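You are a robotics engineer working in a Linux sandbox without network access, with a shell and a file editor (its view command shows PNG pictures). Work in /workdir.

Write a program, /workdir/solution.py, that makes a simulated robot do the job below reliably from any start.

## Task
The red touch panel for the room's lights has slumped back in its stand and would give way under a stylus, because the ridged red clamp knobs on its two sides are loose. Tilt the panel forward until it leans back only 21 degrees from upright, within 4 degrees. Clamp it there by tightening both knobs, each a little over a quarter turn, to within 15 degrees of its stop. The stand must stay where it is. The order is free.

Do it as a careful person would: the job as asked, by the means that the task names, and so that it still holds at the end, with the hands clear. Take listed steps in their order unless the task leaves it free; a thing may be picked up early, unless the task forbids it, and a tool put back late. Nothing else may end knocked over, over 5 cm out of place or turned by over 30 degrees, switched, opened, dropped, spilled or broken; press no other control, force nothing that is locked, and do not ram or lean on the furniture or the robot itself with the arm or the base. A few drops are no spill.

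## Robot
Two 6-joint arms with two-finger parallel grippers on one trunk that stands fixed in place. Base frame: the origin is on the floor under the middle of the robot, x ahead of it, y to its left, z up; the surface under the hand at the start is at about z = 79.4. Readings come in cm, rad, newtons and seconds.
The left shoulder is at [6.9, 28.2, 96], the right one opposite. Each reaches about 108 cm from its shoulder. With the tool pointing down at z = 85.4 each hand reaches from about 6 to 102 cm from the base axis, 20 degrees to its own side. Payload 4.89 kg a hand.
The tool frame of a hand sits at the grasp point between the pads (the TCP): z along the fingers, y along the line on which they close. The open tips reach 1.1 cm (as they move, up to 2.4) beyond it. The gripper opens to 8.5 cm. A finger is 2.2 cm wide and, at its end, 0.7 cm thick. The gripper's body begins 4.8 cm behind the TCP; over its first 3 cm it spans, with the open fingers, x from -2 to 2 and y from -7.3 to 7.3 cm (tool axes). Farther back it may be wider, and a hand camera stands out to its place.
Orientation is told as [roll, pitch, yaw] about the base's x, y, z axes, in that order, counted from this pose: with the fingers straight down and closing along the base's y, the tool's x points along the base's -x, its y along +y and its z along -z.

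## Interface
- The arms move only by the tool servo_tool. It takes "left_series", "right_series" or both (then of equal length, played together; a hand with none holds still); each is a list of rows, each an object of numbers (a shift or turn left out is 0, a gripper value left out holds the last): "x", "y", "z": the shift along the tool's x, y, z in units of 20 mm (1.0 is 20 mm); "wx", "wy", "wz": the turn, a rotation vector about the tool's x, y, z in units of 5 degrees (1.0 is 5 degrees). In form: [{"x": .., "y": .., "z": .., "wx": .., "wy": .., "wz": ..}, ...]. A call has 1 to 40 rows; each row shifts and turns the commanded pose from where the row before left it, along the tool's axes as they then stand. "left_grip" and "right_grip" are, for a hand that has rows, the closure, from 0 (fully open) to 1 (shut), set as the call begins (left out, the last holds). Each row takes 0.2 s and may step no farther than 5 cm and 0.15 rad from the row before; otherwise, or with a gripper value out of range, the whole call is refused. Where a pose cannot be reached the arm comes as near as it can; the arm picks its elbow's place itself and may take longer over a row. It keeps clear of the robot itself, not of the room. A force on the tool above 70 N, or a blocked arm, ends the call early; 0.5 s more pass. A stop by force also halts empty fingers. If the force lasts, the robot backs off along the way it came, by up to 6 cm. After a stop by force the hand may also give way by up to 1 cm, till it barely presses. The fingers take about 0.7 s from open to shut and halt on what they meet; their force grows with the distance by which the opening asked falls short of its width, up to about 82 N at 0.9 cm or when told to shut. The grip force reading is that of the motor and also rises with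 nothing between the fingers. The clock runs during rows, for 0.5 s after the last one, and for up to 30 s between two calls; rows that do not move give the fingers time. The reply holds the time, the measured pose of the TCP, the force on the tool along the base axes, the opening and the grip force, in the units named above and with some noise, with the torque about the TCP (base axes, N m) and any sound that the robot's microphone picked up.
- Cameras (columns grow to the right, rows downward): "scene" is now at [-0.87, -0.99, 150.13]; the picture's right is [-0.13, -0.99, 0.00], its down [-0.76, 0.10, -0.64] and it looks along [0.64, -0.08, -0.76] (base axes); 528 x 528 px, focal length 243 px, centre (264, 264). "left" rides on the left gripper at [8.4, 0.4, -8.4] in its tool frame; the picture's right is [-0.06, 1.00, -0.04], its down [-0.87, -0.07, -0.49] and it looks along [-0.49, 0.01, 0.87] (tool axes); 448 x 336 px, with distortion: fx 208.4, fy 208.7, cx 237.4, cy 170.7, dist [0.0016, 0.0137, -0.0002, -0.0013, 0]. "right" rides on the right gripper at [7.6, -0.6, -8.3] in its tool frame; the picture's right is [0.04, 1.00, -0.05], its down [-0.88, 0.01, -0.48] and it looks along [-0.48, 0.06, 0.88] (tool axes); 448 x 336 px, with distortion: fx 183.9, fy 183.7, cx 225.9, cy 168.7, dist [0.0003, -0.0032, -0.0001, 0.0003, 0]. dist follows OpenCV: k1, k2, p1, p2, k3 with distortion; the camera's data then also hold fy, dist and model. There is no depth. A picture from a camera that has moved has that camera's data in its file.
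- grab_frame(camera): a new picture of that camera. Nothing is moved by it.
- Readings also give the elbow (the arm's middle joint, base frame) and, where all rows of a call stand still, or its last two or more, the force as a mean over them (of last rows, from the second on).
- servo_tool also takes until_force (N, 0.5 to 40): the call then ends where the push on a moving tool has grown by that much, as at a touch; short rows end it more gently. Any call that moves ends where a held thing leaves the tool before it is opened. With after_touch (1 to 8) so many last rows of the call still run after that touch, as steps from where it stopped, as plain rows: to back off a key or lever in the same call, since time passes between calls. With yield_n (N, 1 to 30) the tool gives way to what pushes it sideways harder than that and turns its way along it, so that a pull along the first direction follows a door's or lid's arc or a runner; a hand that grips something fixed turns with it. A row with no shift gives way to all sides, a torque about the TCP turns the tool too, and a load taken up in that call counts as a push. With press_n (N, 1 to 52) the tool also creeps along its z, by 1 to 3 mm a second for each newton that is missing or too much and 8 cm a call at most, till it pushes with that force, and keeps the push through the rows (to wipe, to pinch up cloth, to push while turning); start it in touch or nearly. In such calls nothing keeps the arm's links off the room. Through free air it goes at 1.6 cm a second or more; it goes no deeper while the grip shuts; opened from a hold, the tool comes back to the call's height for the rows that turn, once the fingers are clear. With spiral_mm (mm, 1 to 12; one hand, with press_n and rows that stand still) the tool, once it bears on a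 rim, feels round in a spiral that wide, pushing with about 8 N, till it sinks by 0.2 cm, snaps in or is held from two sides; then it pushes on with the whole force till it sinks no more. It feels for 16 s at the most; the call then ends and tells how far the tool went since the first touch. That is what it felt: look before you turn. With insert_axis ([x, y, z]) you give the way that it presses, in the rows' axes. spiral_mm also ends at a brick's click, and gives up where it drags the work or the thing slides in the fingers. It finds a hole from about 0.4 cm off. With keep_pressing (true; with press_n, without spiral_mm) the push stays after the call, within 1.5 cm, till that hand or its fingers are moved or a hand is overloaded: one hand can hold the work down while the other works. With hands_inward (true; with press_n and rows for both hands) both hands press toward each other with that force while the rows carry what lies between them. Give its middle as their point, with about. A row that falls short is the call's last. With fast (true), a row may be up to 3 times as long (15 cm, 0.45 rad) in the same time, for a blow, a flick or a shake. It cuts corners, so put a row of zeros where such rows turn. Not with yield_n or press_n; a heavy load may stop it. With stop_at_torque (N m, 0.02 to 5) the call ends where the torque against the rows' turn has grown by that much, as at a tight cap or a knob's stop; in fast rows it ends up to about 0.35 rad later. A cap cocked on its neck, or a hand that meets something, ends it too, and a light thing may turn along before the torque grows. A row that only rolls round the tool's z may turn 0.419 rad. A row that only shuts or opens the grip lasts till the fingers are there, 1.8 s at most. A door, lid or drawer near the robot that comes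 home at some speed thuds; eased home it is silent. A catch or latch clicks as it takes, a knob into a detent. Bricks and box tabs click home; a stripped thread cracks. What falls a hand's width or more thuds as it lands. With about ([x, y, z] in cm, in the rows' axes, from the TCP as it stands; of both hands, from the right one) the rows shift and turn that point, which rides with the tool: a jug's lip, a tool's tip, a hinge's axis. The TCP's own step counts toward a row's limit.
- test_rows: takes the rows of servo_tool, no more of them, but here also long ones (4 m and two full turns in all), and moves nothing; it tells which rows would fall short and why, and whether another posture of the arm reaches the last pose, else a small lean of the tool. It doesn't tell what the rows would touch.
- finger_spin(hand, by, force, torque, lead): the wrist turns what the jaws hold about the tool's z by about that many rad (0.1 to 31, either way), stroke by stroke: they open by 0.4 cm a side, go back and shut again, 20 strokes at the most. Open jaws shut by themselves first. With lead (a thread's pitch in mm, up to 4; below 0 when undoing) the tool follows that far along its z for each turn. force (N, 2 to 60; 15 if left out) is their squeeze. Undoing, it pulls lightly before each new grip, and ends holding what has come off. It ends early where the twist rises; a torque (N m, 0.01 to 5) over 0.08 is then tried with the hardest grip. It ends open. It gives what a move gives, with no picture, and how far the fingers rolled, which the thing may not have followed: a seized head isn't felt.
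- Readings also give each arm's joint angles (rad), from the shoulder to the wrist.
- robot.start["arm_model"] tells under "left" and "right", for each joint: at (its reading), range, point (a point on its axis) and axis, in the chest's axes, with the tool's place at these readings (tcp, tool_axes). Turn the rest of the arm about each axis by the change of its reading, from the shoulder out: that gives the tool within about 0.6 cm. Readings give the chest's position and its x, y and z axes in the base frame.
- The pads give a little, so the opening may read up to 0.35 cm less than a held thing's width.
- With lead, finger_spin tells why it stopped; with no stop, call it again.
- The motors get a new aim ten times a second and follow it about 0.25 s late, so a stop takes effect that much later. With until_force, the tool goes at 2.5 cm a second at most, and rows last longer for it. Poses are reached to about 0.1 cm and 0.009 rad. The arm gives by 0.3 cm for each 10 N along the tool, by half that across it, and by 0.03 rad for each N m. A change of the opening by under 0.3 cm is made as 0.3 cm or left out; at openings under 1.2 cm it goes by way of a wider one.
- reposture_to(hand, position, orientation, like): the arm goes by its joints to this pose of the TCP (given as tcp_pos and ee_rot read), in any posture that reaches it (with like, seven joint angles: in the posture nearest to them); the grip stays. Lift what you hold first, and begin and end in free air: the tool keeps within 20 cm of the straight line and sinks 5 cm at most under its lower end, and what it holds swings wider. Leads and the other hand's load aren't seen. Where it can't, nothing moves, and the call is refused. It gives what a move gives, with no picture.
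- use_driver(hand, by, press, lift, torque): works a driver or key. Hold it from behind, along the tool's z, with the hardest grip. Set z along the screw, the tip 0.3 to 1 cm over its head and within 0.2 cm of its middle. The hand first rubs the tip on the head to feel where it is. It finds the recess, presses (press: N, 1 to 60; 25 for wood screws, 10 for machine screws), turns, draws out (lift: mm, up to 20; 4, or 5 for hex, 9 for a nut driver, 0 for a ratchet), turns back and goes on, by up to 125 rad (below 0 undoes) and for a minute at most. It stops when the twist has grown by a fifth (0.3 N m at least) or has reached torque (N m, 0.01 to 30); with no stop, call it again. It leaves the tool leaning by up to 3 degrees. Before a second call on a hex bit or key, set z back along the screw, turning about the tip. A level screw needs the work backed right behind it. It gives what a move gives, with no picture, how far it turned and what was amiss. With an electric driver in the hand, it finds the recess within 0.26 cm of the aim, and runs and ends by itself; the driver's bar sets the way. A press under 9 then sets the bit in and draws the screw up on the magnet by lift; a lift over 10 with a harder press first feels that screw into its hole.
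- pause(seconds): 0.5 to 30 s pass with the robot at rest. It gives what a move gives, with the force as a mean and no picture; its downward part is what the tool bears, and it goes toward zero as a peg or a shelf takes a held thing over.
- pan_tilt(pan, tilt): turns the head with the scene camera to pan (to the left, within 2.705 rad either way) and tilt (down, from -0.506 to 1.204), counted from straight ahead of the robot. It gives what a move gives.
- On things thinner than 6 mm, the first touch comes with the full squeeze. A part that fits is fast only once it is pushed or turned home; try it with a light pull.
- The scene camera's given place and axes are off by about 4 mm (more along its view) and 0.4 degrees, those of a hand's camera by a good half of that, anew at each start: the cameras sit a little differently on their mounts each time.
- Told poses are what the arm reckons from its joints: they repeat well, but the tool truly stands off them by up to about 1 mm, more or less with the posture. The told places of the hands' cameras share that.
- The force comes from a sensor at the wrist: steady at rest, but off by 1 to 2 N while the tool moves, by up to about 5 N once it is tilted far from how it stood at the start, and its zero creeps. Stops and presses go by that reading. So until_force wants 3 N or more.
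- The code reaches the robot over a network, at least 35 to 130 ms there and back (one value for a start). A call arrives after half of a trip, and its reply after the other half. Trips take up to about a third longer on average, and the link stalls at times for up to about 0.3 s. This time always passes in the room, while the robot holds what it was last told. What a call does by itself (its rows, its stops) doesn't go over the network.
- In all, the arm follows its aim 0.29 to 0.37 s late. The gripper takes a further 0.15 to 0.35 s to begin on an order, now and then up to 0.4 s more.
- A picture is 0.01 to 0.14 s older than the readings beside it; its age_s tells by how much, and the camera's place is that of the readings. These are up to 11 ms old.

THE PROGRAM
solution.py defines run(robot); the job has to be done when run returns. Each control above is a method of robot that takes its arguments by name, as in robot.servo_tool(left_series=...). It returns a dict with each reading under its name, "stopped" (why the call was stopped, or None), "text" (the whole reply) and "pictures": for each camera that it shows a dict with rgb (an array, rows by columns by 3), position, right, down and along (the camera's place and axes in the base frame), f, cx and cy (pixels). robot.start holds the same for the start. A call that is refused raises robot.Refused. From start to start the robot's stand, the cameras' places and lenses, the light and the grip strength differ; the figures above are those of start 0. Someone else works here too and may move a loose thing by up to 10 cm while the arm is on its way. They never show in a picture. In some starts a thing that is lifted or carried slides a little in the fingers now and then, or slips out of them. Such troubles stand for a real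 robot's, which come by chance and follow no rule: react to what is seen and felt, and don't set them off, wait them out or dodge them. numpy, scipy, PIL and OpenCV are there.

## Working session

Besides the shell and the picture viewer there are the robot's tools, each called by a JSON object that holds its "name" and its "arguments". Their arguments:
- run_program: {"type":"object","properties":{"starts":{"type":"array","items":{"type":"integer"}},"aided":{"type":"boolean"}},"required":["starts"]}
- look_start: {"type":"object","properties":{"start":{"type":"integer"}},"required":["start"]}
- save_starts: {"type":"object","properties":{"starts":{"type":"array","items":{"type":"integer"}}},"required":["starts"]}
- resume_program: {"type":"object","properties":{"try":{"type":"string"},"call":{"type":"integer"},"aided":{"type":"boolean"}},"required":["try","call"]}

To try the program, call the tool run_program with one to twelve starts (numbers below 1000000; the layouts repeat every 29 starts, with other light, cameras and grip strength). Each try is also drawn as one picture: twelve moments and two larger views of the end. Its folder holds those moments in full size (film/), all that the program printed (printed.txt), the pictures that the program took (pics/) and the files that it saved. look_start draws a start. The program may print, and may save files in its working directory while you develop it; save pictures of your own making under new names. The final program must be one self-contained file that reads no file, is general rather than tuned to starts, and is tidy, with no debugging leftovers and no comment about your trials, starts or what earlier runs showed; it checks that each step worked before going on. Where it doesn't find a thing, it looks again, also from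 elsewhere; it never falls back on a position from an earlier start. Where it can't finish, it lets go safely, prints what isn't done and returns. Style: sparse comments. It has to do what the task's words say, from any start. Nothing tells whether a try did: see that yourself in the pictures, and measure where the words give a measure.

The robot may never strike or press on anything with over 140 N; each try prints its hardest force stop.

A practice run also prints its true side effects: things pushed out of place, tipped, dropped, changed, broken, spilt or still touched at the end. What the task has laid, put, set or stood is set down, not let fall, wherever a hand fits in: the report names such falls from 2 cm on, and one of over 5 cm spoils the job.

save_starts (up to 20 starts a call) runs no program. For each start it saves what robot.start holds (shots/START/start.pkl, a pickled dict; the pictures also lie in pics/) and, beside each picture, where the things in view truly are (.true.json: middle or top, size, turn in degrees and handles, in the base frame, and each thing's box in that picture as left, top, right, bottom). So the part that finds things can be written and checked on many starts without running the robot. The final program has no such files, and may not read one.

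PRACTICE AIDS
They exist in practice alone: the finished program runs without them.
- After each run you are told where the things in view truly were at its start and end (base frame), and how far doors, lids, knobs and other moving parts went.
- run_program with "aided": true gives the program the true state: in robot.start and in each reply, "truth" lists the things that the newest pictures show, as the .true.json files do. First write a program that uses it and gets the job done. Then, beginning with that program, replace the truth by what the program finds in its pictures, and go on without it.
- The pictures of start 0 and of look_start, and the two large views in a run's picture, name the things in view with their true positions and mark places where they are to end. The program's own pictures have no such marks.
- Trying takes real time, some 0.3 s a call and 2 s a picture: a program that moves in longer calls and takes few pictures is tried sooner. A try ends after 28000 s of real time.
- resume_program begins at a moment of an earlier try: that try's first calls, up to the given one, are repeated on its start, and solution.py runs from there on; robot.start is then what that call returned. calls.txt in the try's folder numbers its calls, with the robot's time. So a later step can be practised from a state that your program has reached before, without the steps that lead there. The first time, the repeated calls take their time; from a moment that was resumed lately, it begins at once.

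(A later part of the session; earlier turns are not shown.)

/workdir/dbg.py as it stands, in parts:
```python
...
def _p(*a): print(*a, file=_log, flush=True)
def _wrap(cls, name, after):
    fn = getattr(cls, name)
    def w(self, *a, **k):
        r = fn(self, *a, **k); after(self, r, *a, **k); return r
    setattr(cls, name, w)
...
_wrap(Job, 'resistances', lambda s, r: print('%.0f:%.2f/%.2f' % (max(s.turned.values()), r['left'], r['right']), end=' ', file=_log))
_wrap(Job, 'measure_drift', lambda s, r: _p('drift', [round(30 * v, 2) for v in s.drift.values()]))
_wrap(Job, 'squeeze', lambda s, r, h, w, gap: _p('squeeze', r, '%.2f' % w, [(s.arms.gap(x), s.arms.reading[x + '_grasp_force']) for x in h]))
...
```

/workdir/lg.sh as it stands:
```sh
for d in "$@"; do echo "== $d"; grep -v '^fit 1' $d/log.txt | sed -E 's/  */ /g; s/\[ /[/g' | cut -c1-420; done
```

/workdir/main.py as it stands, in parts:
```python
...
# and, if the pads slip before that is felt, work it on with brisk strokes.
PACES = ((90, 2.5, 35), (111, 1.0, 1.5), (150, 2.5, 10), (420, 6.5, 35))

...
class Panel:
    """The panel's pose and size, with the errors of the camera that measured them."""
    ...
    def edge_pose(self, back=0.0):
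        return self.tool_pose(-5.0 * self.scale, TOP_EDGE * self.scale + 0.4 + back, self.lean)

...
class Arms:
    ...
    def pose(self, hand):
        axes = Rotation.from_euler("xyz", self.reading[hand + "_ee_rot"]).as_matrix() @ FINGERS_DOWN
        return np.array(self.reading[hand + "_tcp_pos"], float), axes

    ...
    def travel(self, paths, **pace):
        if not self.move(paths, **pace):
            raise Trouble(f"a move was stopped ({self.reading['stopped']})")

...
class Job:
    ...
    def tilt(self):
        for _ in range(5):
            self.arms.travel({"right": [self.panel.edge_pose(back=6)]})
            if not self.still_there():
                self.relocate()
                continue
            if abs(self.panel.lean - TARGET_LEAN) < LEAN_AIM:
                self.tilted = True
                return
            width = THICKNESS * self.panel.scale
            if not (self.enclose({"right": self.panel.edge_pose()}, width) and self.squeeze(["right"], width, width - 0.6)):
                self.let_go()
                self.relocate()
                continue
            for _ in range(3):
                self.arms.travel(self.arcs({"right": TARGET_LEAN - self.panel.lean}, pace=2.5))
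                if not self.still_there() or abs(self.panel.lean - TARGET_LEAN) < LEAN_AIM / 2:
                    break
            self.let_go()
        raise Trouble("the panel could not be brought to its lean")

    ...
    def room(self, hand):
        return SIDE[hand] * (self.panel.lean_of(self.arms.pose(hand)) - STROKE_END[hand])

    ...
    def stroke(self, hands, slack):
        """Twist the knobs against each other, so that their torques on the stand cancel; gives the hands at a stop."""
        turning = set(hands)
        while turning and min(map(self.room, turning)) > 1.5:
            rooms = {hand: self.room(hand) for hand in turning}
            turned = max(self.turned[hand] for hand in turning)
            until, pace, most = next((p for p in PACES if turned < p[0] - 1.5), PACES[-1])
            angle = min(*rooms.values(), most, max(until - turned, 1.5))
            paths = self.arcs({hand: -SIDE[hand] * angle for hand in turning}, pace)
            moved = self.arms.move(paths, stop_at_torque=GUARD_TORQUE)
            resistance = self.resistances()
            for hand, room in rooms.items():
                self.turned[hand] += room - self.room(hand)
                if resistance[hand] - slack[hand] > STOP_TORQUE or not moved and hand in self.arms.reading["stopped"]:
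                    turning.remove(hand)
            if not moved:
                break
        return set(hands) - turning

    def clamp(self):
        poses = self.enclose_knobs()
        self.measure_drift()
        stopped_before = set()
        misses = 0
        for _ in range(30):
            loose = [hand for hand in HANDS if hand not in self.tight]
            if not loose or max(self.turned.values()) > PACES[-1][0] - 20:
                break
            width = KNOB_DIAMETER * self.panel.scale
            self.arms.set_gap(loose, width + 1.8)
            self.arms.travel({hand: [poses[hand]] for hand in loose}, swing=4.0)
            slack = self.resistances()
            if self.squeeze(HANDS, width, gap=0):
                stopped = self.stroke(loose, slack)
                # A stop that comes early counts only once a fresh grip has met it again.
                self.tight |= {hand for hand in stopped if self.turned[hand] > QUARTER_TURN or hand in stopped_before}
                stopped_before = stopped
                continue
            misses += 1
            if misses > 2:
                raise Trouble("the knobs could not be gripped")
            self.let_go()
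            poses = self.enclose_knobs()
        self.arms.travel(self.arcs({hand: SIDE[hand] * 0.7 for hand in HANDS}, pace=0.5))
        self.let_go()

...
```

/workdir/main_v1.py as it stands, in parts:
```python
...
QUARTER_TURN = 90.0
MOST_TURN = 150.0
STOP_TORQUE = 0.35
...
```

```bash
cd /workdir && sh lg.sh runs/013*
```

```text
== runs/013_start0
fit 6 [76.94 -2.2 87.15 28.59 44.65 0.99 -0.05 0.13 -0.33 0.01 -0.07 -0.24 0.49] 0.23
squeeze True 2.33 [(2.3, 45.2)]
0:0.20/-0.01 0:0.48/-0.08 drift [np.float64(0.28), np.float64(-0.07)]
0:0.45/-0.13 squeeze True 3.42 [(3.51, 81.7), (3.47, 81.7)]
0:0.51/-0.13 30:0.39/-0.04 squeeze True 3.42 [(3.47, 81.9), (3.47, 81.5)]
30:0.51/-0.03 59:0.51/-0.09 squeeze True 3.42 [(3.47, 81.6), (3.51, 81.2)]
59:0.59/-0.06 88:0.39/-0.06 squeeze True 3.42 [(3.51, 81.5), (3.47, 79.0)]
88:0.61/-0.07 90:0.42/-0.03 91:0.60/0.04 93:0.59/-0.06 94:0.51/0.10 96:0.60/0.01 97:0.57/-0.11 99:0.52/0.05 100:0.61/0.47 101:0.89/0.40 TURNED {'left': 102, 'right': 101} {'right', 'left'}
== runs/013_start14
fit 6 [74.48 0.08 78.47 30.54 44.63 0.89 0.22 0.05 -0.18 -0.24 0.15 -0.23 0.39] 0.27
squeeze True 2.10 [(2.11, 22.4)]
0:0.08/-0.02 0:0.13/-0.11 drift [np.float64(0.05), np.float64(-0.09)]
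0:0.16/-0.11 squeeze True 3.09 [(3.15, 38.0), (3.11, 38.5)]
0:0.08/-0.13 29:0.15/-0.05 squeeze True 3.09 [(3.11, 37.9), (3.11, 37.8)]
29:0.17/-0.16 59:0.19/-0.04 squeeze True 3.09 [(3.11, 37.8), (3.11, 38.0)]
59:0.25/0.15 88:0.09/-0.07 squeeze True 3.09 [(3.15, 37.7), (3.11, 37.3)]
88:0.27/0.08 90:0.14/0.01 91:0.32/0.11 93:0.19/0.12 94:0.10/0.01 96:0.20/0.07 97:0.39/0.10 98:0.20/0.05 100:0.10/0.03 101:0.46/0.31 103:0.56/0.43 TURNED {'left': 104, 'right': 104} {'left', 'right'}
== runs/013_start3
fit 6 [78.66 8.75 86.05 36.03 44.81 0.96 0.08 0.04 0.29 -0.12 -0.26 -0.14 0.54] 0.24
squeeze True 2.27 [(2.27, 85.1)]
0:-0.18/0.05 0:-0.10/0.13 drift [np.float64(0.08), np.float64(0.08)]
0:-0.07/0.12 squeeze True 3.33 [(3.38, 87.0), (3.38, 84.5)]
0:-0.06/0.02 30:-0.15/0.08 squeeze True 3.33 [(3.38, 83.3), (3.35, 86.8)]
30:-0.12/-0.03 60:-0.09/0.12 squeeze True 3.33 [(3.35, 86.5), (3.38, 86.9)]
60:-0.05/0.15 89:-0.11/0.03 squeeze True 3.33 [(3.38, 83.5), (3.38, 86.4)]
89:0.03/0.27 91:-0.11/-0.03 92:-0.05/0.06 94:-0.08/0.14 95:-0.01/-0.01 96:-0.05/0.09 98:-0.16/0.21 99:0.61/1.03 TURNED {'left': 100, 'right': 99} {'right', 'left'}
== runs/013_start4
fit 6 [78.14 7.02 79.14 34.05 44.5 0.89 0.17 -0.07 0.06 -0.14 -0.13 -0.02 0.76] 0.33
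squeeze True 2.10 [(2.12, 54.6)]
0:-0.04/-0.06 0:-0.03/-0.18 drift [np.float64(0.01), np.float64(-0.11)]
0:-0.06/-0.19 squeeze True 3.09 [(3.13, 91.1), (3.13, 91.7)]
0:-0.04/-0.13 30:-0.01/-0.12 squeeze True 3.09 [(3.13, 92.1), (3.13, 91.9)]
30:-0.03/-0.13 60:-0.02/-0.20 squeeze True 3.09 [(3.13, 91.5), (3.13, 92.2)]
60:0.05/-0.25 90:0.03/-0.18 squeeze True 3.09 [(3.13, 91.4), (3.13, 92.0)]
90:0.03/-0.09 91:0.04/-0.07 93:-0.01/-0.14 94:-0.10/-0.21 96:0.12/-0.07 97:0.15/0.03 99:0.07/-0.04 100:0.38/0.47 101:0.71/0.41 TURNED {'left': 102, 'right': 101} {'right', 'left'}
```

View /workdir/runs/013_start4/film.png

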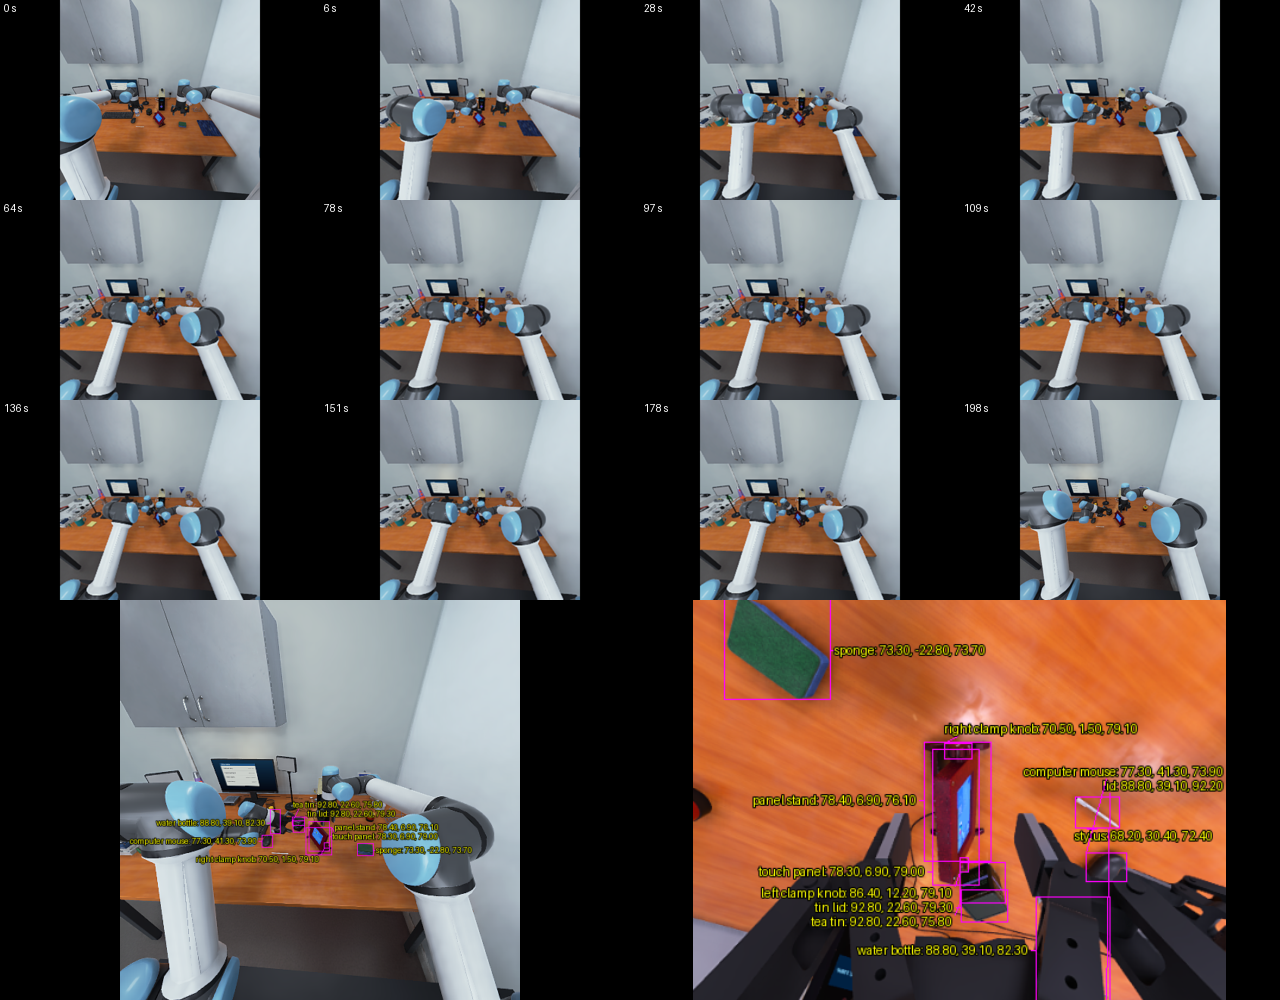

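```bash
cd /workdir && python3 - <<'EOF'
s = open('main.py').read()
s = s.replace("(111, 1.0, 1.5)", "(111, 0.6, 1.0)")
s = s.replace('''        while turning and min(map(self.room, turning)) > 1.5:
            rooms = {hand: self.room(hand) for hand in turning}
''', '''        for _ in range(40):
            rooms = {hand: self.room(hand) for hand in turning}
            if min(rooms.values(), default=0) < 1.5:
                break
''')
open('main.py', 'w').write(s)
EOF
sed -i "s/\[round(30 \* v, 2) for v in s.drift.values()\]/30 * np.array(list(s.drift.values()))/" dbg.py
cat main.py dbg.py > solution.py; python3 -c "import solution"; rm -f log.txt
```

```text
(no output)
```

{"name": "run_program", "arguments": {"starts": [5,9,10,11,12,15,17,31,35,37]}}

```text
start 5: the program ran to its end; ended at 218 s after 150 calls; force stops 0; side effects: none; picture: runs/014_start5/film.png
truly, at the start (base frame, cm): touch panel middle [70.7, 2.7, 79.1], turned to 45.0 degrees (shut 21.0, open 50.0); left clamp knob middle [78.7, 8.1, 79.1], turned to 100.0 degrees (shut 0.0, open 120.0); right clamp knob middle [62.8, -2.9, 79.1], turned to 100.0 degrees (shut 0.0, open 120.0); lid middle [81.0, 35.0, 92.4], turned -88.0 degrees; water bottle middle [81.0, 35.0, 82.4], turned -88.0 degrees; computer mouse middle [69.4, 37.1, 74.0], turned -82.0 degrees; stylus middle [62.8, 25.4, 72.4], turned -53.0 degrees; tin lid middle [85.4, 18.5, 79.5], turned -25.0 degrees; sponge middle [65.6, -35.6, 73.7]; tea tin middle [85.4, 18.5, 75.9], turned -25.0 degrees; panel stand middle [70.8, 2.7, 76.2], turned -145.0 degrees; panel cord middle [92.1, 51.5, 72.7]; keyboard middle [78.2, 63.9, 73.3], turned -86.0 degrees; sticker middle [94.0, 0.7, 80.4], turned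 -88.0 degrees
truly, at the end (base frame, cm): touch panel middle [70.6, 2.7, 79.0], turned to 21.1 degrees (shut 21.0, open 50.0); left clamp knob middle [78.6, 8.1, 79.1], turned to 0.2 degrees (shut 0.0, open 120.0); right clamp knob middle [62.7, -3.0, 79.1], turned to 0.2 degrees (shut 0.0, open 120.0); stylus middle [62.8, 25.4, 72.4], turned -53.0 degrees; panel stand middle [70.6, 2.6, 76.2], turned -145.0 degrees; lid middle [81.0, 35.0, 92.4], turned -88.0 degrees; tin lid middle [85.4, 18.5, 79.5], turned -25.0 degrees; tea tin middle [85.4, 18.5, 75.9], turned -25.0 degrees; computer mouse middle [69.4, 37.1, 74.0], turned -82.0 degrees; water bottle middle [81.0, 35.0, 82.4], turned -88.0 degrees; test button middle [94.1, -1.0, 86.7], slid to -0.0 (shut 0.0, open 0.1); battery power button middle [94.1, 0.7, 86.7], slid to -0.0 (shut 0.0, open 0.1); sponge middle [65.6, -35.6, 73.7]
truly, parts that move: touch panel turns from 21 (shut) to 50 (open) degrees: 45 at the start, 21.1 to 45.4 on the way, 21.1 at the end; left clamp knob turns from 0 (shut) to 120 (open) degrees: 100 at the start, 0 to 100.4 on the way, 0.2 at the end; right clamp knob turns from 0 (shut) to 120 (open) degrees: 100 at the start, -0 to 100 on the way, 0.2 at the end; battery power button slides from 0 (shut) to 1 (open) mm: -0 at the start, -0 to -0 on the way, -0 at the end; mute button slides from 0 (shut) to 1 (open) mm: -0 at the start, -0 to -0 on the way, -0 at the end; test button slides from 0 (shut) to 1 (open) mm: -0 at the start, -0 to -0 on the way, -0 at the end
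The panel leans 20.8 degrees.
The left knob is at its stop.
The right knob is at its stop.

start 9: the program ran to its end; ended at 215 s after 150 calls; force stops 0; side effects: none; picture: runs/014_start9/film.png
truly, at the start (base frame, cm): touch panel middle [71.8, 2.2, 86.3], turned to 45.0 degrees (shut 21.0, open 50.0); left clamp knob middle [80.8, 7.4, 86.4], turned to 100.0 degrees (shut 0.0, open 120.0); right clamp knob middle [62.9, -3.3, 86.4], turned to 100.0 degrees (shut 0.0, open 120.0); sponge middle [57.9, -40.9, 80.5]; stylus middle [63.3, 28.2, 79.1], turned -126.0 degrees; lid middle [85.1, 36.3, 100.7], turned -92.0 degrees; panel stand middle [71.8, 2.1, 83.2], turned -149.0 degrees; computer mouse middle [72.7, 39.3, 80.7], turned -86.0 degrees; insulating tape middle [102.7, -42.4, 83.6], turned -51.0 degrees; water bottle middle [85.1, 36.3, 89.9], turned -92.0 degrees; mouse mat middle [61.6, -64.0, 79.0], turned -92.0 degrees; tin lid middle [88.6, 18.1, 87.6], turned -29.0 degrees; usb lead plug middle [57.0, -63.8, 79.6], turned -92.0 degrees
truly, at the end (base frame, cm): touch panel middle [71.8, 2.0, 86.3], turned to 21.2 degrees (shut 21.0, open 50.0); left clamp knob middle [80.9, 7.3, 86.4], turned to 0.1 degrees (shut 0.0, open 120.0); right clamp knob middle [63.0, -3.4, 86.4], turned to 0.3 degrees (shut 0.0, open 120.0); stylus middle [63.3, 28.2, 79.1], turned -126.0 degrees; panel stand middle [71.9, 2.0, 83.2], turned -149.0 degrees; tin lid middle [88.6, 18.1, 87.6], turned -29.0 degrees; lid middle [85.1, 36.3, 100.7], turned -92.0 degrees; tea tin middle [88.6, 18.1, 83.4], turned -29.0 degrees; water bottle middle [85.1, 36.3, 89.9], turned -92.0 degrees; computer mouse middle [72.7, 39.3, 80.7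], turned -86.0 degrees; test button middle [96.7, -3.5, 94.5], slid to -0.0 (shut 0.0, open 0.2); battery power button middle [96.8, -1.6, 94.5], slid to -0.0 (shut 0.0, open 0.2); mute button middle [96.8, 0.2, 94.5], slid to -0.0 (shut 0.0, open 0.2); sponge middle [57.9, -40.9, 80.5]
truly, parts that move: touch panel turns from 21 (shut) to 50 (open) degrees: 45 at the start, 21.2 to 45.4 on the way, 21.2 at the end; left clamp knob turns from 0 (shut) to 120 (open) degrees: 100 at the start, -0 to 100 on the way, 0.1 at the end; right clamp knob turns from 0 (shut) to 120 (open) degrees: 100 at the start, -0 to 100 on the way, 0.3 at the end; mute button slides from 0 (shut) to 2 (open) mm: -0 at the start, -0 to -0 on the way, -0 at the end; battery power button slides from 0 (shut) to 2 (open) mm: -0 at the start, -0 to -0 on the way, -0 at the end; test button slides from 0 (shut) to 2 (open) mm: -0 at the start, -0 to -0 on the way, -0 at the end
The panel leans 21.1 degrees.
The left knob is at its stop.
The right knob is at its stop.

start 10: the program ran to its end; ended at 213 s after 146 calls; force stops 0; side effects: none; picture: runs/014_start10/film.png
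truly, at the start (base frame, cm): touch panel middle [79.2, 3.3, 86.9], turned to 45.0 degrees (shut 21.0, open 50.0); left clamp knob middle [88.3, 8.8, 86.9], turned to 100.0 degrees (shut 0.0, open 120.0); right clamp knob middle [70.3, -2.4, 86.9], turned to 100.0 degrees (shut 0.0, open 120.0); stylus middle [71.0, 27.7, 79.6], turned -97.0 degrees; sponge middle [62.6, -34.3, 81.0]; panel stand middle [79.3, 3.3, 83.7], turned -148.0 degrees; computer mouse middle [79.7, 40.9, 81.2], turned -85.0 degrees
truly, at the end (base frame, cm): touch panel middle [79.1, 3.3, 86.9], turned to 21.7 degrees (shut 21.0, open 50.0); left clamp knob middle [88.1, 8.9, 86.9], turned to 0.1 degrees (shut 0.0, open 120.0); right clamp knob middle [70.3, -2.5, 86.9], turned to 0.0 degrees (shut 0.0, open 120.0); stylus middle [71.0, 27.7, 79.6], turned -97.0 degrees; panel stand middle [79.2, 3.3, 83.7], turned -147.0 degrees; tin lid middle [96.1, 19.7, 87.7], turned -28.0 degrees; tea tin middle [96.1, 19.7, 83.7], turned -28.0 degrees; water bottle middle [92.3, 38.0, 90.5], turned -91.0 degrees; computer mouse middle [79.7, 40.9, 81.2], turned -85.0 degrees; test button middle [104.6, -2.1, 95.2], slid to -0.0 (shut 0.0, open 0.2); sticker middle [104.6, -0.2, 88.3], turned -91.0 degrees; sponge middle [62.6, -34.3, 81.0]
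truly, parts that move: touch panel turns from 21 (shut) to 50 (open) degrees: 45 at the start, 21.7 to 46 on the way, 21.7 at the end; left clamp knob turns from 0 (shut) to 120 (open) degrees: 100 at the start, -0 to 100 on the way, 0.1 at the end; right clamp knob turns from 0 (shut) to 120 (open) degrees: 100 at the start, -0 to 100.2 on the way, 0 at the end; mute button slides from 0 (shut) to 2 (open) mm: -0 at the start, -0 to -0 on the way, -0 at the end; battery power button slides from 0 (shut) to 2 (open) mm: -0 at the start, -0 to -0 on the way, -0 at the end; test button slides from 0 (shut) to 2 (open) mm: -0 at the start, -0 to -0 on the way, -0 at the end
The panel leans 21.3 degrees.
The left knob is at its stop.
The right knob is at its stop.

start 11: the program ran to its end; ended at 226 s after 146 calls; force stops 0; side effects: none; picture: runs/014_start11/film.png
truly, at the start (base frame, cm): touch panel middle [75.8, -2.7, 77.2], turned to 45.0 degrees (shut 21.0, open 50.0); left clamp knob middle [84.4, 1.5, 77.2], turned to 100.0 degrees (shut 0.0, open 120.0); right clamp knob middle [67.4, -7.3, 77.2], turned to 100.0 degrees (shut 0.0, open 120.0); lid middle [90.0, 27.6, 90.3], turned -95.0 degrees; computer mouse middle [78.8, 31.0, 72.2], turned -89.0 degrees; stylus middle [69.8, 22.3, 70.6], turned -52.0 degrees; water bottle middle [90.0, 27.6, 80.5], turned -95.0 degrees; sponge middle [60.6, -40.8, 71.9]; tin lid middle [92.1, 10.8, 77.6], turned -33.0 degrees; tea tin middle [92.1, 10.8, 74.1], turned -33.0 degrees; usb lead plug middle [58.7, -62.1, 71.1], turned -95.0 degrees; panel stand middle [75.9, -2.8, 74.3], turned -153.0 degrees; mouse mat middle [62.7, -62.4, 70.5], turned -95.0 degrees; keyboard middle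 [90.8, 56.1, 71.6], turned -93.0 degrees
truly, at the end (base frame, cm): touch panel middle [75.8, -2.9, 77.2], turned to 21.6 degrees (shut 21.0, open 50.0); left clamp knob middle [84.3, 1.4, 77.2], turned to 0.2 degrees (shut 0.0, open 120.0); right clamp knob middle [67.4, -7.3, 77.2], turned to 0.0 degrees (shut 0.0, open 120.0); stylus middle [69.8, 22.3, 70.6], turned -52.0 degrees; panel stand middle [75.8, -2.9, 74.3], turned -153.0 degrees; lid middle [90.0, 27.6, 90.3], turned -95.0 degrees; tin lid middle [92.1, 10.8, 77.6], turned -33.0 degrees; tea tin middle [92.1, 10.8, 74.1], turned -33.0 degrees; water bottle middle [90.0, 27.6, 80.5], turned -95.0 degrees; computer mouse middle [78.8, 31.0, 72.2], turned -89.0 degrees; test button middle [98.3, -9.4, 84.7], slid to -0.0 (shut 0.0, open 0.1); battery power button middle [98.4, -7.6, 84.7], slid to -0.0 (shut 0.0, open 0.1); sticker middle [98.4, -7.6, 78.5], turned -95.0 degrees; sponge middle [60.6, -40.8, 71.9]
truly, parts that move: touch panel turns from 21 (shut) to 50 (open) degrees: 45 at the start, 21.6 to 45.7 on the way, 21.6 at the end; left clamp knob turns from 0 (shut) to 120 (open) degrees: 100 at the start, 0 to 100 on the way, 0.2 at the end; right clamp knob turns from 0 (shut) to 120 (open) degrees: 100 at the start, 0 to 100 on the way, 0 at the end; battery power button slides from 0 (shut) to 1 (open) mm: -0 at the start, -0 to -0 on the way, -0 at the end; mute button slides from 0 (shut) to 1 (open) mm: -0 at the start, -0 to -0 on the way, -0 at the end; test button slides from 0 (shut) to 1 (open) mm: -0 at the start, -0 to -0 on the way, -0 at the end; far dimmer dial turns from -120 (shut) to 120 (open) degrees: 0 at the start, 0 to 0 on the way, 0 at the end
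The panel leans 21.4 degrees.
The left knob is at its stop.
The right knob is at its stop.

start 12: the program ran to its end; ended at 486 s after 320 calls; force stops 0; side effects: none; picture: runs/014_start12/film.png
truly, at the start (base frame, cm): touch panel middle [77.9, 5.9, 85.8], turned to 45.0 degrees (shut 21.0, open 50.0); left clamp knob middle [86.5, 11.7, 85.8], turned to 100.0 degrees (shut 0.0, open 120.0); right clamp knob middle [69.5, -0.1, 85.8], turned to 100.0 degrees (shut 0.0, open 120.0); sponge middle [68.3, -36.0, 80.0]; stylus middle [68.2, 29.4, 78.6], turned -129.0 degrees; lid middle [88.8, 40.6, 100.0], turned -88.0 degrees; computer mouse middle [76.4, 42.7, 80.3], turned -82.0 degrees; panel stand middle [78.0, 5.9, 82.6], turned -145.0 degrees; water bottle middle [88.8, 40.6, 89.3], turned -88.0 degrees
truly, at the end (base frame, cm): touch panel middle [78.1, 5.9, 85.7], turned to 21.7 degrees (shut 21.0, open 50.0); left clamp knob middle [86.9, 11.4, 85.8], turned to 0.6 degrees (shut 0.0, open 120.0); right clamp knob middle [69.5, 0.2, 85.8], turned to 0.0 degrees (shut 0.0, open 120.0); stylus middle [68.2, 29.4, 78.6], turned -129.0 degrees; panel stand middle [78.1, 5.8, 82.6], turned -147.0 degrees; tin lid middle [93.5, 22.8, 86.2], turned -25.0 degrees; lid middle [88.8, 40.6, 100.0], turned -88.0 degrees; tea tin middle [93.5, 22.8, 82.4], turned -25.0 degrees; water bottle middle [88.8, 40.6, 89.3], turned -88.0 degrees; computer mouse middle [76.4, 42.7, 80.3], turned -82.0 degrees; test button middle [103.0, 2.0, 93.9], slid to -0.0 (shut 0.0, open 0.2); battery power button middle [102.9, 3.9, 93.9], slid to -0.0 (shut 0.0, open 0.2); sponge middle [68.3, -36.0, 80.0]
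truly, parts that move: touch panel turns from 21 (shut) to 50 (open) degrees: 45 at the start, 21 to 45 on the way, 21.7 at the end; left clamp knob turns from 0 (shut) to 120 (open) degrees: 100 at the start, -0 to 100 on the way, 0.6 at the end; right clamp knob turns from 0 (shut) to 120 (open) degrees: 100 at the start, 0 to 100.1 on the way, 0 at the end; mute button slides from 0 (shut) to 2 (open) mm: -0 at the start, -0 to -0 on the way, -0 at the end; battery power button slides from 0 (shut) to 2 (open) mm: -0 at the start, -0 to -0 on the way, -0 at the end; test button slides from 0 (shut) to 2 (open) mm: -0 at the start, -0 to -0 on the way, -0 at the end
The panel leans 20.9 degrees.
The left knob is at its stop.
The right knob is as tight as the pads can turn it; not confirmed: its stop was not felt.

start 15: the program ran to its end; ended at 231 s after 154 calls; force stops 0; side effects: none; picture: runs/014_start15/film.png
truly, at the start (base frame, cm): touch panel middle [74.6, 3.6, 80.8], turned to 45.0 degrees (shut 21.0, open 50.0); right clamp knob middle [66.7, -2.1, 80.8], turned to 100.0 degrees (shut 0.0, open 120.0); stylus middle [66.4, 27.0, 74.1], turned -122.0 degrees; sponge middle [58.9, -28.9, 75.4]; computer mouse middle [73.1, 38.3, 75.7], turned -82.0 degrees; water bottle middle [84.9, 36.3, 84.2], turned -88.0 degrees; mouse mat middle [69.3, -58.9, 74.0], turned -88.0 degrees; usb lead plug middle [65.0, -59.0, 74.5], turned -88.0 degrees; wire letter rack middle [99.1, -48.9, 79.0], turned -83.0 degrees; usb lead middle [77.9, -62.7, 75.0]; panel stand middle [74.6, 3.5, 77.9], turned -145.0 degrees; tin lid middle [89.3, 19.6, 81.8], turned -25.0 degrees; tea tin middle [89.3, 19.6, 77.9], turned -25.0 degrees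; insulating tape middle [111.3, -39.9, 78.5], turned -20.0 degrees; insulating tape middle [111.3, -40.1, 76.6], turned -60.0 degrees
truly, at the end (base frame, cm): touch panel middle [74.8, 3.4, 80.8], turned to 21.2 degrees (shut 21.0, open 50.0); left clamp knob middle [82.9, 8.9, 80.8], turned to 0.0 degrees (shut 0.0, open 120.0); right clamp knob middle [66.8, -2.3, 80.8], turned to 0.0 degrees (shut 0.0, open 120.0); stylus middle [66.4, 27.0, 74.1], turned -122.0 degrees; panel stand middle [74.8, 3.3, 77.9], turned -145.0 degrees; tin lid middle [89.3, 19.6, 81.8], turned -25.0 degrees; tea tin middle [89.3, 19.6, 77.9], turned -25.0 degrees; water bottle middle [84.9, 36.3, 84.2], turned -88.0 degrees; computer mouse middle [73.1, 38.3, 75.7], turned -82.0 degrees; battery power button middle [98.2, 1.7, 88.5], slid to -0.0 (shut 0.0, open 0.1); sponge middle [58.9, -28.9, 75.4]; sticker middle [98.2, 1.7, 82.1], turned -88.0 degrees
truly, parts that move: touch panel turns from 21 (shut) to 50 (open) degrees: 45 at the start, 21.2 to 46.2 on the way, 21.2 at the end; right clamp knob turns from 0 (shut) to 120 (open) degrees: 100 at the start, -0 to 100 on the way, 0 at the end; left clamp knob turns from 0 (shut) to 120 (open) degrees: 100 at the start, -0 to 100.3 on the way, 0 at the end; battery power button slides from 0 (shut) to 1 (open) mm: -0 at the start, -0 to -0 on the way, -0 at the end; mute button slides from 0 (shut) to 1 (open) mm: -0 at the start, -0 to -0 on the way, -0 at the end; test button slides from 0 (shut) to 1 (open) mm: -0 at the start, -0 to -0 on the way, -0 at the end
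The panel leans 20.2 degrees.
The left knob is at its stop.
The right knob is at its stop.

start 17: the program ran to its end; ended at 239 s after 170 calls; force stops 0; side effects: none; picture: runs/014_start17/film.png
truly, at the start (base frame, cm): touch panel middle [77.4, -4.0, 78.3], turned to 45.0 degrees (shut 21.0, open 50.0); left clamp knob middle [85.8, 0.5, 78.3], turned to 100.0 degrees (shut 0.0, open 120.0); right clamp knob middle [69.0, -8.7, 78.3], turned to 100.0 degrees (shut 0.0, open 120.0); sponge middle [64.8, -42.1, 72.9]; lid middle [90.9, 26.8, 91.4], turned -94.0 degrees; stylus middle [71.1, 20.7, 71.6], turned -46.0 degrees; computer mouse middle [79.6, 30.0, 73.2], turned -88.0 degrees; water bottle middle [90.9, 26.8, 81.5], turned -94.0 degrees; usb lead plug middle [61.4, -64.0, 72.1], turned -94.0 degrees
truly, at the end (base frame, cm): touch panel middle [77.5, -4.1, 78.2], turned to 21.6 degrees (shut 21.0, open 50.0); left clamp knob middle [85.9, 0.5, 78.3], turned to 0.0 degrees (shut 0.0, open 120.0); right clamp knob middle [69.2, -8.9, 78.3], turned to 0.3 degrees (shut 0.0, open 120.0); stylus middle [71.1, 20.7, 71.6], turned -46.0 degrees; panel stand middle [77.5, -4.2, 75.4], turned -151.0 degrees; tin lid middle [93.4, 10.1, 78.4], turned -31.0 degrees; tea tin middle [93.4, 10.1, 75.0], turned -31.0 degrees; water bottle middle [90.9, 26.8, 81.5], turned -94.0 degrees; computer mouse middle [79.6, 30.0, 73.2], turned -88.0 degrees; battery power button middle [100.2, -8.4, 85.8], slid to -0.0 (shut 0.0, open 0.1); sticker middle [100.2, -8.3, 79.5], turned -94.0 degrees; sponge middle [64.8, -42.1, 72.9]
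truly, parts that move: touch panel turns from 21 (shut) to 50 (open) degrees: 45 at the start, 21.5 to 45.9 on the way, 21.6 at the end; left clamp knob turns from 0 (shut) to 120 (open) degrees: 100 at the start, 0 to 100.1 on the way, 0 at the end; right clamp knob turns from 0 (shut) to 120 (open) degrees: 100 at the start, 0 to 100 on the way, 0.3 at the end; battery power button slides from 0 (shut) to 1 (open) mm: -0 at the start, -0 to -0 on the way, -0 at the end; mute button slides from 0 (shut) to 1 (open) mm: -0 at the start, -0 to -0 on the way, -0 at the end
The panel leans 20.9 degrees.
The left knob is at its stop.
The right knob is at its stop.

start 31: the program ran to its end; ended at 252 s after 166 calls; force stops 0; side effects: none; picture: runs/014_start31/film.png
truly, at the start (base frame, cm): touch panel middle [80.1, -3.8, 77.9], turned to 45.0 degrees (shut 21.0, open 50.0); left clamp knob middle [88.7, 0.7, 78.0], turned to 100.0 degrees (shut 0.0, open 120.0); right clamp knob middle [71.7, -8.5, 78.0], turned to 100.0 degrees (shut 0.0, open 120.0); lid middle [94.0, 27.1, 91.2], turned -95.0 degrees; computer mouse middle [82.7, 30.4, 72.9], turned -89.0 degrees; water bottle middle [94.0, 27.1, 81.2], turned -95.0 degrees; stylus middle [74.5, 19.8, 71.2], turned -50.0 degrees; sponge middle [72.6, -40.9, 72.6]; tin lid middle [96.4, 10.2, 78.9], turned -32.0 degrees; tea tin middle [96.4, 10.2, 75.1], turned -32.0 degrees; panel stand middle [80.2, -3.8, 75.0], turned -152.0 degrees; keyboard middle [94.4, 55.9, 72.3], turned -93.0 degrees; panel cord middle [105.1, 42.2, 71.5]; test button middle [102.9, -10.1, 85.5], slid to -0.0 (shut 0.0, open 0.1); battery power button middle [103.0, -8.4, 85.5], slid to -0.0 (shut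 0.0, open 0.1)
truly, at the end (base frame, cm): touch panel middle [80.1, -3.9, 77.9], turned to 21.5 degrees (shut 21.0, open 50.0); left clamp knob middle [88.6, 0.6, 78.0], turned to 0.0 degrees (shut 0.0, open 120.0); right clamp knob middle [71.7, -8.7, 78.0], turned to 0.5 degrees (shut 0.0, open 120.0); stylus middle [74.5, 19.8, 71.2], turned -50.0 degrees; panel stand middle [80.1, -4.0, 75.0], turned -151.0 degrees; tin lid middle [96.4, 10.2, 78.9], turned -32.0 degrees; tea tin middle [96.4, 10.2, 75.1], turned -32.0 degrees; computer mouse middle [82.7, 30.4, 72.9], turned -89.0 degrees; water bottle middle [94.0, 27.1, 81.2], turned -95.0 degrees; battery power button middle [103.0, -8.4, 85.5], slid to -0.0 (shut 0.0, open 0.1); sponge middle [72.6, -40.9, 72.6]
truly, parts that move: touch panel turns from 21 (shut) to 50 (open) degrees: 45 at the start, 21.4 to 45.9 on the way, 21.5 at the end; left clamp knob turns from 0 (shut) to 120 (open) degrees: 100 at the start, -0 to 100.1 on the way, 0 at the end; right clamp knob turns from 0 (shut) to 120 (open) degrees: 100 at the start, -0 to 100 on the way, 0.5 at the end; test button slides from 0 (shut) to 1 (open) mm: -0 at the start, -0 to -0 on the way, -0 at the end; battery power button slides from 0 (shut) to 1 (open) mm: -0 at the start, -0 to -0 on the way, -0 at the end; mute button slides from 0 (shut) to 1 (open) mm: -0 at the start, -0 to -0 on the way, -0 at the end
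The panel leans 20.8 degrees.
The left knob is at its stop.
The right knob is at its stop.

start 35: the program ran to its end; ended at 220 s after 154 calls; force stops 0; side effects: none; picture: runs/014_start35/film.png
truly, at the start (base frame, cm): touch panel middle [78.4, 1.2, 78.5], turned to 45.0 degrees (shut 21.0, open 50.0); left clamp knob middle [86.7, 5.8, 78.5], turned to 100.0 degrees (shut 0.0, open 120.0); right clamp knob middle [70.3, -3.7, 78.5], turned to 100.0 degrees (shut 0.0, open 120.0); sponge middle [63.9, -30.6, 73.2]; lid middle [91.1, 31.9, 91.5], turned -93.0 degrees; stylus middle [72.8, 24.1, 71.9], turned -38.0 degrees; computer mouse middle [79.9, 34.8, 73.5], turned -87.0 degrees; panel stand middle [78.4, 1.1, 75.6], turned -150.0 degrees; water bottle middle [91.1, 31.9, 81.7], turned -93.0 degrees; tin lid middle [93.9, 15.4, 78.7], turned -30.0 degrees; usb lead plug middle [63.9, -58.4, 72.4], turned -93.0 degrees; mouse mat middle [68.1, -58.6, 71.8], turned -93.0 degrees; tea tin middle [93.9, 15.4, 75.3], turned -30.0 degrees; sticker middle [101.0, -2.6, 79.7], turned -93.0 degrees
truly, at the end (base frame, cm): touch panel middle [78.4, 1.1, 78.4], turned to 21.6 degrees (shut 21.0, open 50.0); left clamp knob middle [86.7, 5.7, 78.5], turned to 0.0 degrees (shut 0.0, open 120.0); right clamp knob middle [70.3, -3.8, 78.5], turned to 0.0 degrees (shut 0.0, open 120.0); stylus middle [72.8, 24.1, 71.9], turned -38.0 degrees; panel stand middle [78.5, 1.0, 75.6], turned -150.0 degrees; lid middle [91.1, 31.9, 91.5], turned -93.0 degrees; tin lid middle [93.9, 15.4, 78.7], turned -30.0 degrees; tea tin middle [93.9, 15.4, 75.3], turned -30.0 degrees; water bottle middle [91.1, 31.9, 81.7], turned -93.0 degrees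; computer mouse middle [79.9, 34.8, 73.5], turned -87.0 degrees; test button middle [100.9, -4.4, 85.9], slid to -0.0 (shut 0.0, open 0.1); battery power button middle [101.0, -2.7, 85.9], slid to -0.0 (shut 0.0, open 0.1); sticker middle [101.0, -2.6, 79.7], turned -93.0 degrees; sponge middle [63.9, -30.6, 73.2]
truly, parts that move: touch panel turns from 21 (shut) to 50 (open) degrees: 45 at the start, 21.6 to 46.2 on the way, 21.6 at the end; left clamp knob turns from 0 (shut) to 120 (open) degrees: 100 at the start, 0 to 100.2 on the way, 0 at the end; right clamp knob turns from 0 (shut) to 120 (open) degrees: 100 at the start, 0 to 100 on the way, 0 at the end; battery power button slides from 0 (shut) to 1 (open) mm: -0 at the start, -0 to -0 on the way, -0 at the end; mute button slides from 0 (shut) to 1 (open) mm: -0 at the start, -0 to -0 on the way, -0 at the end; test button slides from 0 (shut) to 1 (open) mm: -0 at the start, -0 to -0 on the way, -0 at the end
The panel leans 21.3 degrees.
The left knob is at its stop.
The right knob is at its stop.

start 37: the program ran to its end; ended at 212 s after 150 calls; force stops 0; side effects: none; picture: runs/014_start37/film.png
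truly, at the start (base frame, cm): touch panel middle [75.9, 3.1, 87.8], turned to 45.0 degrees (shut 21.0, open 50.0); left clamp knob middle [85.0, 8.9, 87.8], turned to 100.0 degrees (shut 0.0, open 120.0); right clamp knob middle [67.0, -2.8, 87.8], turned to 100.0 degrees (shut 0.0, open 120.0); stylus middle [65.4, 29.5, 80.4], turned -57.0 degrees; computer mouse middle [75.6, 41.2, 82.1], turned -84.0 degrees; water bottle middle [88.4, 38.6, 91.4], turned -90.0 degrees; tin lid middle [92.6, 20.1, 89.0], turned -27.0 degrees; tea tin middle [92.6, 20.1, 84.7], turned -27.0 degrees; panel stand middle [75.9, 3.1, 84.5], turned -147.0 degrees; sponge middle [62.5, -39.2, 81.8]
truly, at the end (base frame, cm): touch panel middle [76.0, 3.0, 87.7], turned to 21.5 degrees (shut 21.0, open 50.0); left clamp knob middle [85.0, 8.8, 87.8], turned to 0.0 degrees (shut 0.0, open 120.0); right clamp knob middle [67.1, -3.0, 87.8], turned to 0.0 degrees (shut 0.0, open 120.0); stylus middle [65.4, 29.5, 80.4], turned -57.0 degrees; panel stand middle [76.0, 2.9, 84.5], turned -147.0 degrees; tin lid middle [92.6, 20.1, 89.0], turned -27.0 degrees; tea tin middle [92.6, 20.1, 84.7], turned -27.0 degrees; water bottle middle [88.4, 38.6, 91.4], turned -90.0 degrees; computer mouse middle [75.6, 41.2, 82.1], turned -84.0 degrees; test button middle [101.7, -1.8, 96.2], slid to -0.0 (shut 0.0, open 0.2); battery power button middle [101.7, 0.2, 96.2], slid to -0.0 (shut 0.0, open 0.2); sponge middle [62.5, -39.2, 81.8]
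truly, parts that move: touch panel turns from 21 (shut) to 50 (open) degrees: 45 at the start, 21.5 to 46.7 on the way, 21.5 at the end; left clamp knob turns from 0 (shut) to 120 (open) degrees: 100 at the start, -0 to 100.3 on the way, 0 at the end; right clamp knob turns from 0 (shut) to 120 (open) degrees: 100 at the start, 0 to 100 on the way, 0 at the end; battery power button slides from 0 (shut) to 2 (open) mm: -0 at the start, -0 to -0 on the way, -0 at the end; mute button slides from 0 (shut) to 2 (open) mm: -0 at the start, -0 to -0 on the way, -0 at the end; test button slides from 0 (shut) to 2 (open) mm: -0 at the start, -0 to -0 on the way, -0 at the end
The panel leans 20.7 degrees.
The left knob is at its stop.
The right knob is at its stop.
```

```bash
cd /workdir && cat > sm.sh <<'EOF'
for d in "$@"; do echo "== $d $(grep -m1 -E '^fit [2-9]' $d/log.txt | awk '{print $2, $NF}') $(grep squeeze $d/log.txt | sed -n 2p | sed 's/.*squeeze//') $(grep -o 'drift.*' $d/log.txt)"; grep -oE '(NOT SEEN|RELOCATED|UNREACHABLE.*|STOPPED.{0,60}|ENCLOSE FAILED|squeeze False.*)' $d/log.txt | head -8; grep TURNED $d/log.txt | rev | cut -c1-105 | rev; done
EOF
sh sm.sh runs/014*
```

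```text
== runs/014_start10 6 0.24  True 3.40 [(3.48, 96.7), (3.43, 97.1)] drift [-0.09 -0.32]
== runs/014_start11 6 0.23  True 3.08 [(3.11, 78.5), (3.08, 78.4)] drift [ 0.15 -0.02]
== runs/014_start12 6 0.24  True 3.32 [(3.4, 42.6), (3.36, 42.9)] drift [ 0.27 -0.08]
== runs/014_start15 6 0.24  True 3.12 [(3.19, 83.4), (3.19, 84.1)] drift [0.44 0.04]
== runs/014_start17 6 0.21  True 3.07 [(3.13, 54.5), (3.13, 55.1)] drift [-0.03 -0.3 ]
== runs/014_start31 6 0.27  True 3.10 [(3.15, 62.5), (3.13, 62.6)] drift [-0.18 -0.04]
== runs/014_start35 6 0.27  True 3.07 [(3.13, 28.9), (3.07, 28.8)] drift [0.09 0.08]
== runs/014_start37 6 0.28  True 3.42 [(3.54, 46.1), (3.47, 45.2)] drift [0.1  0.17]
== runs/014_start5 6 0.22  True 3.10 [(3.16, 82.0), (3.16, 82.0)] drift [-0.23 -0.01]
== runs/014_start9 6 0.23  True 3.33 [(3.44, 63.4), (3.4, 63.7)] drift [0.22 0.02]sm.sh: line 1: rev: command not found
sm.sh: line 1: rev: command not found
sm.sh: line 1: rev: command not found
sm.sh: line 1: rev: command not found
sm.sh: line 1: rev: command not found
sm.sh: line 1: rev: command not found
sm.sh: line 1: rev: command not found
sm.sh: line 1: rev: command not found
sm.sh: line 1: rev: command not found
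sm.sh: line 1: rev: command not found
sm.sh: line 1: rev: command not found
sm.sh: line 1: rev: command not found
sm.sh: line 1: rev: command not found
sm.sh: line 1: rev: command not found
sm.sh: line 1: rev: command not found
sm.sh: line 1: rev: command not found
sm.sh: line 1: rev: command not found
sm.sh: line 1: rev: command not found
sm.sh: line 1: rev: command not found
sm.sh: line 1: rev: command not found
```

```bash
cd /workdir && sed -i 's/ | rev | cut -c1-105 | rev/ | tail -c 125/' sm.sh && sh sm.sh runs/014* | grep -v == ; sh lg.sh runs/014_start12 | sed 's/squeeze True.*//' | tr '\n' '|'
```

```text
15 96:0.13/-0.34 97:0.04/-0.23 98:0.20/-0.40 99:0.13/0.11 100:0.54/0.23 TURNED {'left': 101, 'right': 100} {'right', 'left'}
-0.01 96:0.45/0.00 97:0.36/0.02 98:0.80/-0.00 99:0.56/0.08 100:0.70/0.55 TURNED {'left': 99, 'right': 100} {'left', 'right'}
:0.40/0.24 422:0.42/0.17 424:0.39/0.18 425:0.34/0.08 427:0.32/0.14 428:0.32/0.14 TURNED {'left': 129, 'right': 430} {'left'}
.07 98:0.67/0.13 99:0.78/0.10 100:0.92/0.30 100:0.93/0.56 101:0.98/0.46 TURNED {'left': 102, 'right': 101} {'left', 'right'}
:0.44/-0.16 103:0.57/-0.11 104:0.59/-0.19 105:0.40/-0.51 105:0.75/-0.23 TURNED {'left': 106, 'right': 100} {'right', 'left'}
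0:-0.08/-0.03 101:-0.05/-0.06 102:0.04/0.03 103:0.26/0.15 104:0.40/0.01 TURNED {'left': 105, 'right': 100} {'left', 'right'}
.19 98:0.09/0.22 99:0.18/0.45 100:0.18/0.59 101:0.40/0.62 102:0.61/0.60 TURNED {'left': 102, 'right': 100} {'left', 'right'}
0.18 97:0.23/0.18 98:0.28/0.18 99:0.28/0.46 100:0.57/0.80 100:0.81/0.81 TURNED {'left': 101, 'right': 100} {'left', 'right'}
1 97:-0.20/0.03 97:-0.20/0.19 98:-0.18/0.47 99:-0.57/-0.20 100:0.22/0.32 TURNED {'left': 101, 'right': 99} {'left', 'right'}
5/0.22 97:0.36/0.24 98:0.40/0.40 99:0.40/0.55 99:0.72/0.63 100:1.03/0.59 TURNED {'left': 101, 'right': 99} {'right', 'left'}
== runs/014_start12|fit 6 [77.97 5.64 85.87 34.85 44.25 0.96 0.11 0.1 0.2 0.08 -0.16 0.11 0.46] 0.24||0:0.11/-0.06 0:0.38/-0.14 drift [0.27 -0.08]|0:0.34/-0.05 |0:0.45/-0.18 30:0.36/-0.11 |30:0.33/-0.05 60:0.38/-0.15 |60:0.54/-0.01 89:0.36/-0.05 |89:0.46/-0.06 90:0.46/-0.02 91:0.47/0.02 92:0.39/0.05 93:0.44/0.03 94:0.44/0.03 95:0.51/0.08 96:0.52/0.03 97:0.44/0.03 98:0.37/0.01 99:0.39/-0.07 100:0.46/-0.06 101:0.59/-0.11 102:0.69/0.10 103:0.64/0.16 104:0.73/0.22 105:0.65/0.14 106:0.69/0.18 107:0.59/0.13 108:0.64/0.18 109:0.68/0.16 110:0.60/0.05 120:0.32/-0.12 |120:0.77/0.15 129:0.65/0.08 138:0.69/0.19 149:0.64/0.08 154:0.50/-0.09 |154:0.63/0.23 188:0.24/-0.13 |188:0.45/0.16 223:0.24/-0.08 |223:0.43/0.15 257:0.26/-0.15 |257:0.53/0.15 292:0.17/-0.13 |292:0.42/0.13 326:0.13/-0.22 |326:0.43/0.19 361:0.23/-0.12 |361:0.47/0.16 395:0.21/-0.11 |395:0.47/0.08 419:0.42/0.22 420:0.40/0.24 422:0.42/0.17 424:0.39/0.18 425:0.34/0.08 427:0.32/0.14 428:0.32/0.14 TURNED {'left': 129, 'right': 430} {'left'}|
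```

```bash
cd /workdir && python3 - <<'EOF'
s = open('main.py').read()
s = s.replace("(420, 6.5, 35))", "(np.inf, 6.5, 35))\nMOST_TURN = 400.0")
s = s.replace("PACES[-1][0] - 20", "MOST_TURN")
s = s.replace("next((p for p in PACES if turned < p[0] - 1.5), PACES[-1])", "next(p for p in PACES if turned < p[0] - 1.5)")
s = s.replace("most, max(until - turned, 1.5))", "most, until - turned)")
s = s.replace("self.panel.edge_pose(back=6)", "self.panel.edge_pose(back=7.5)")
open('main.py', 'w').write(s)
EOF
cat > f1.py <<'EOF'
# faults: first two sightings fail; stale place after the survey; stale place just before each grip
_sight = sight; _n = {'s': 0, 'loc': 0, 'enc': 0}
def sight(camera):
    _n['s'] += 1
    return None if _n['s'] <= 2 else _sight(camera)
def _shift(j, d):
    st = j.panel.state.copy(); st[:3] += d; j.panel = Panel(st); _p('SHIFTED', d)
def _loc(j, r):
    _n['loc'] += 1
    if _n['loc'] == 1: _shift(j, np.array([-5, 4, 0]))
_wrap(Job, 'locate', _loc)
_enc = Job.enclose
def _enclose(j, poses, width):
    _n['enc'] += 1
    if _n['enc'] in (1, 3):
        d = j.panel.front * (-7 if _n['enc'] == 1 else 3)
        _p('STALE GRIP'); j.arms.travel({h: [(j.arms.pose(h)[0] + d, j.arms.pose(h)[1])] for h in poses})
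        for h in poses: poses[h] = (poses[h][0] + d, poses[h][1])
    return _enc(j, poses, width)
Job.enclose = _enclose
EOF
cat main.py dbg.py f1.py > solution.py; python3 -c "import solution"; rm -f log.txt
```

```text
(no output)
```

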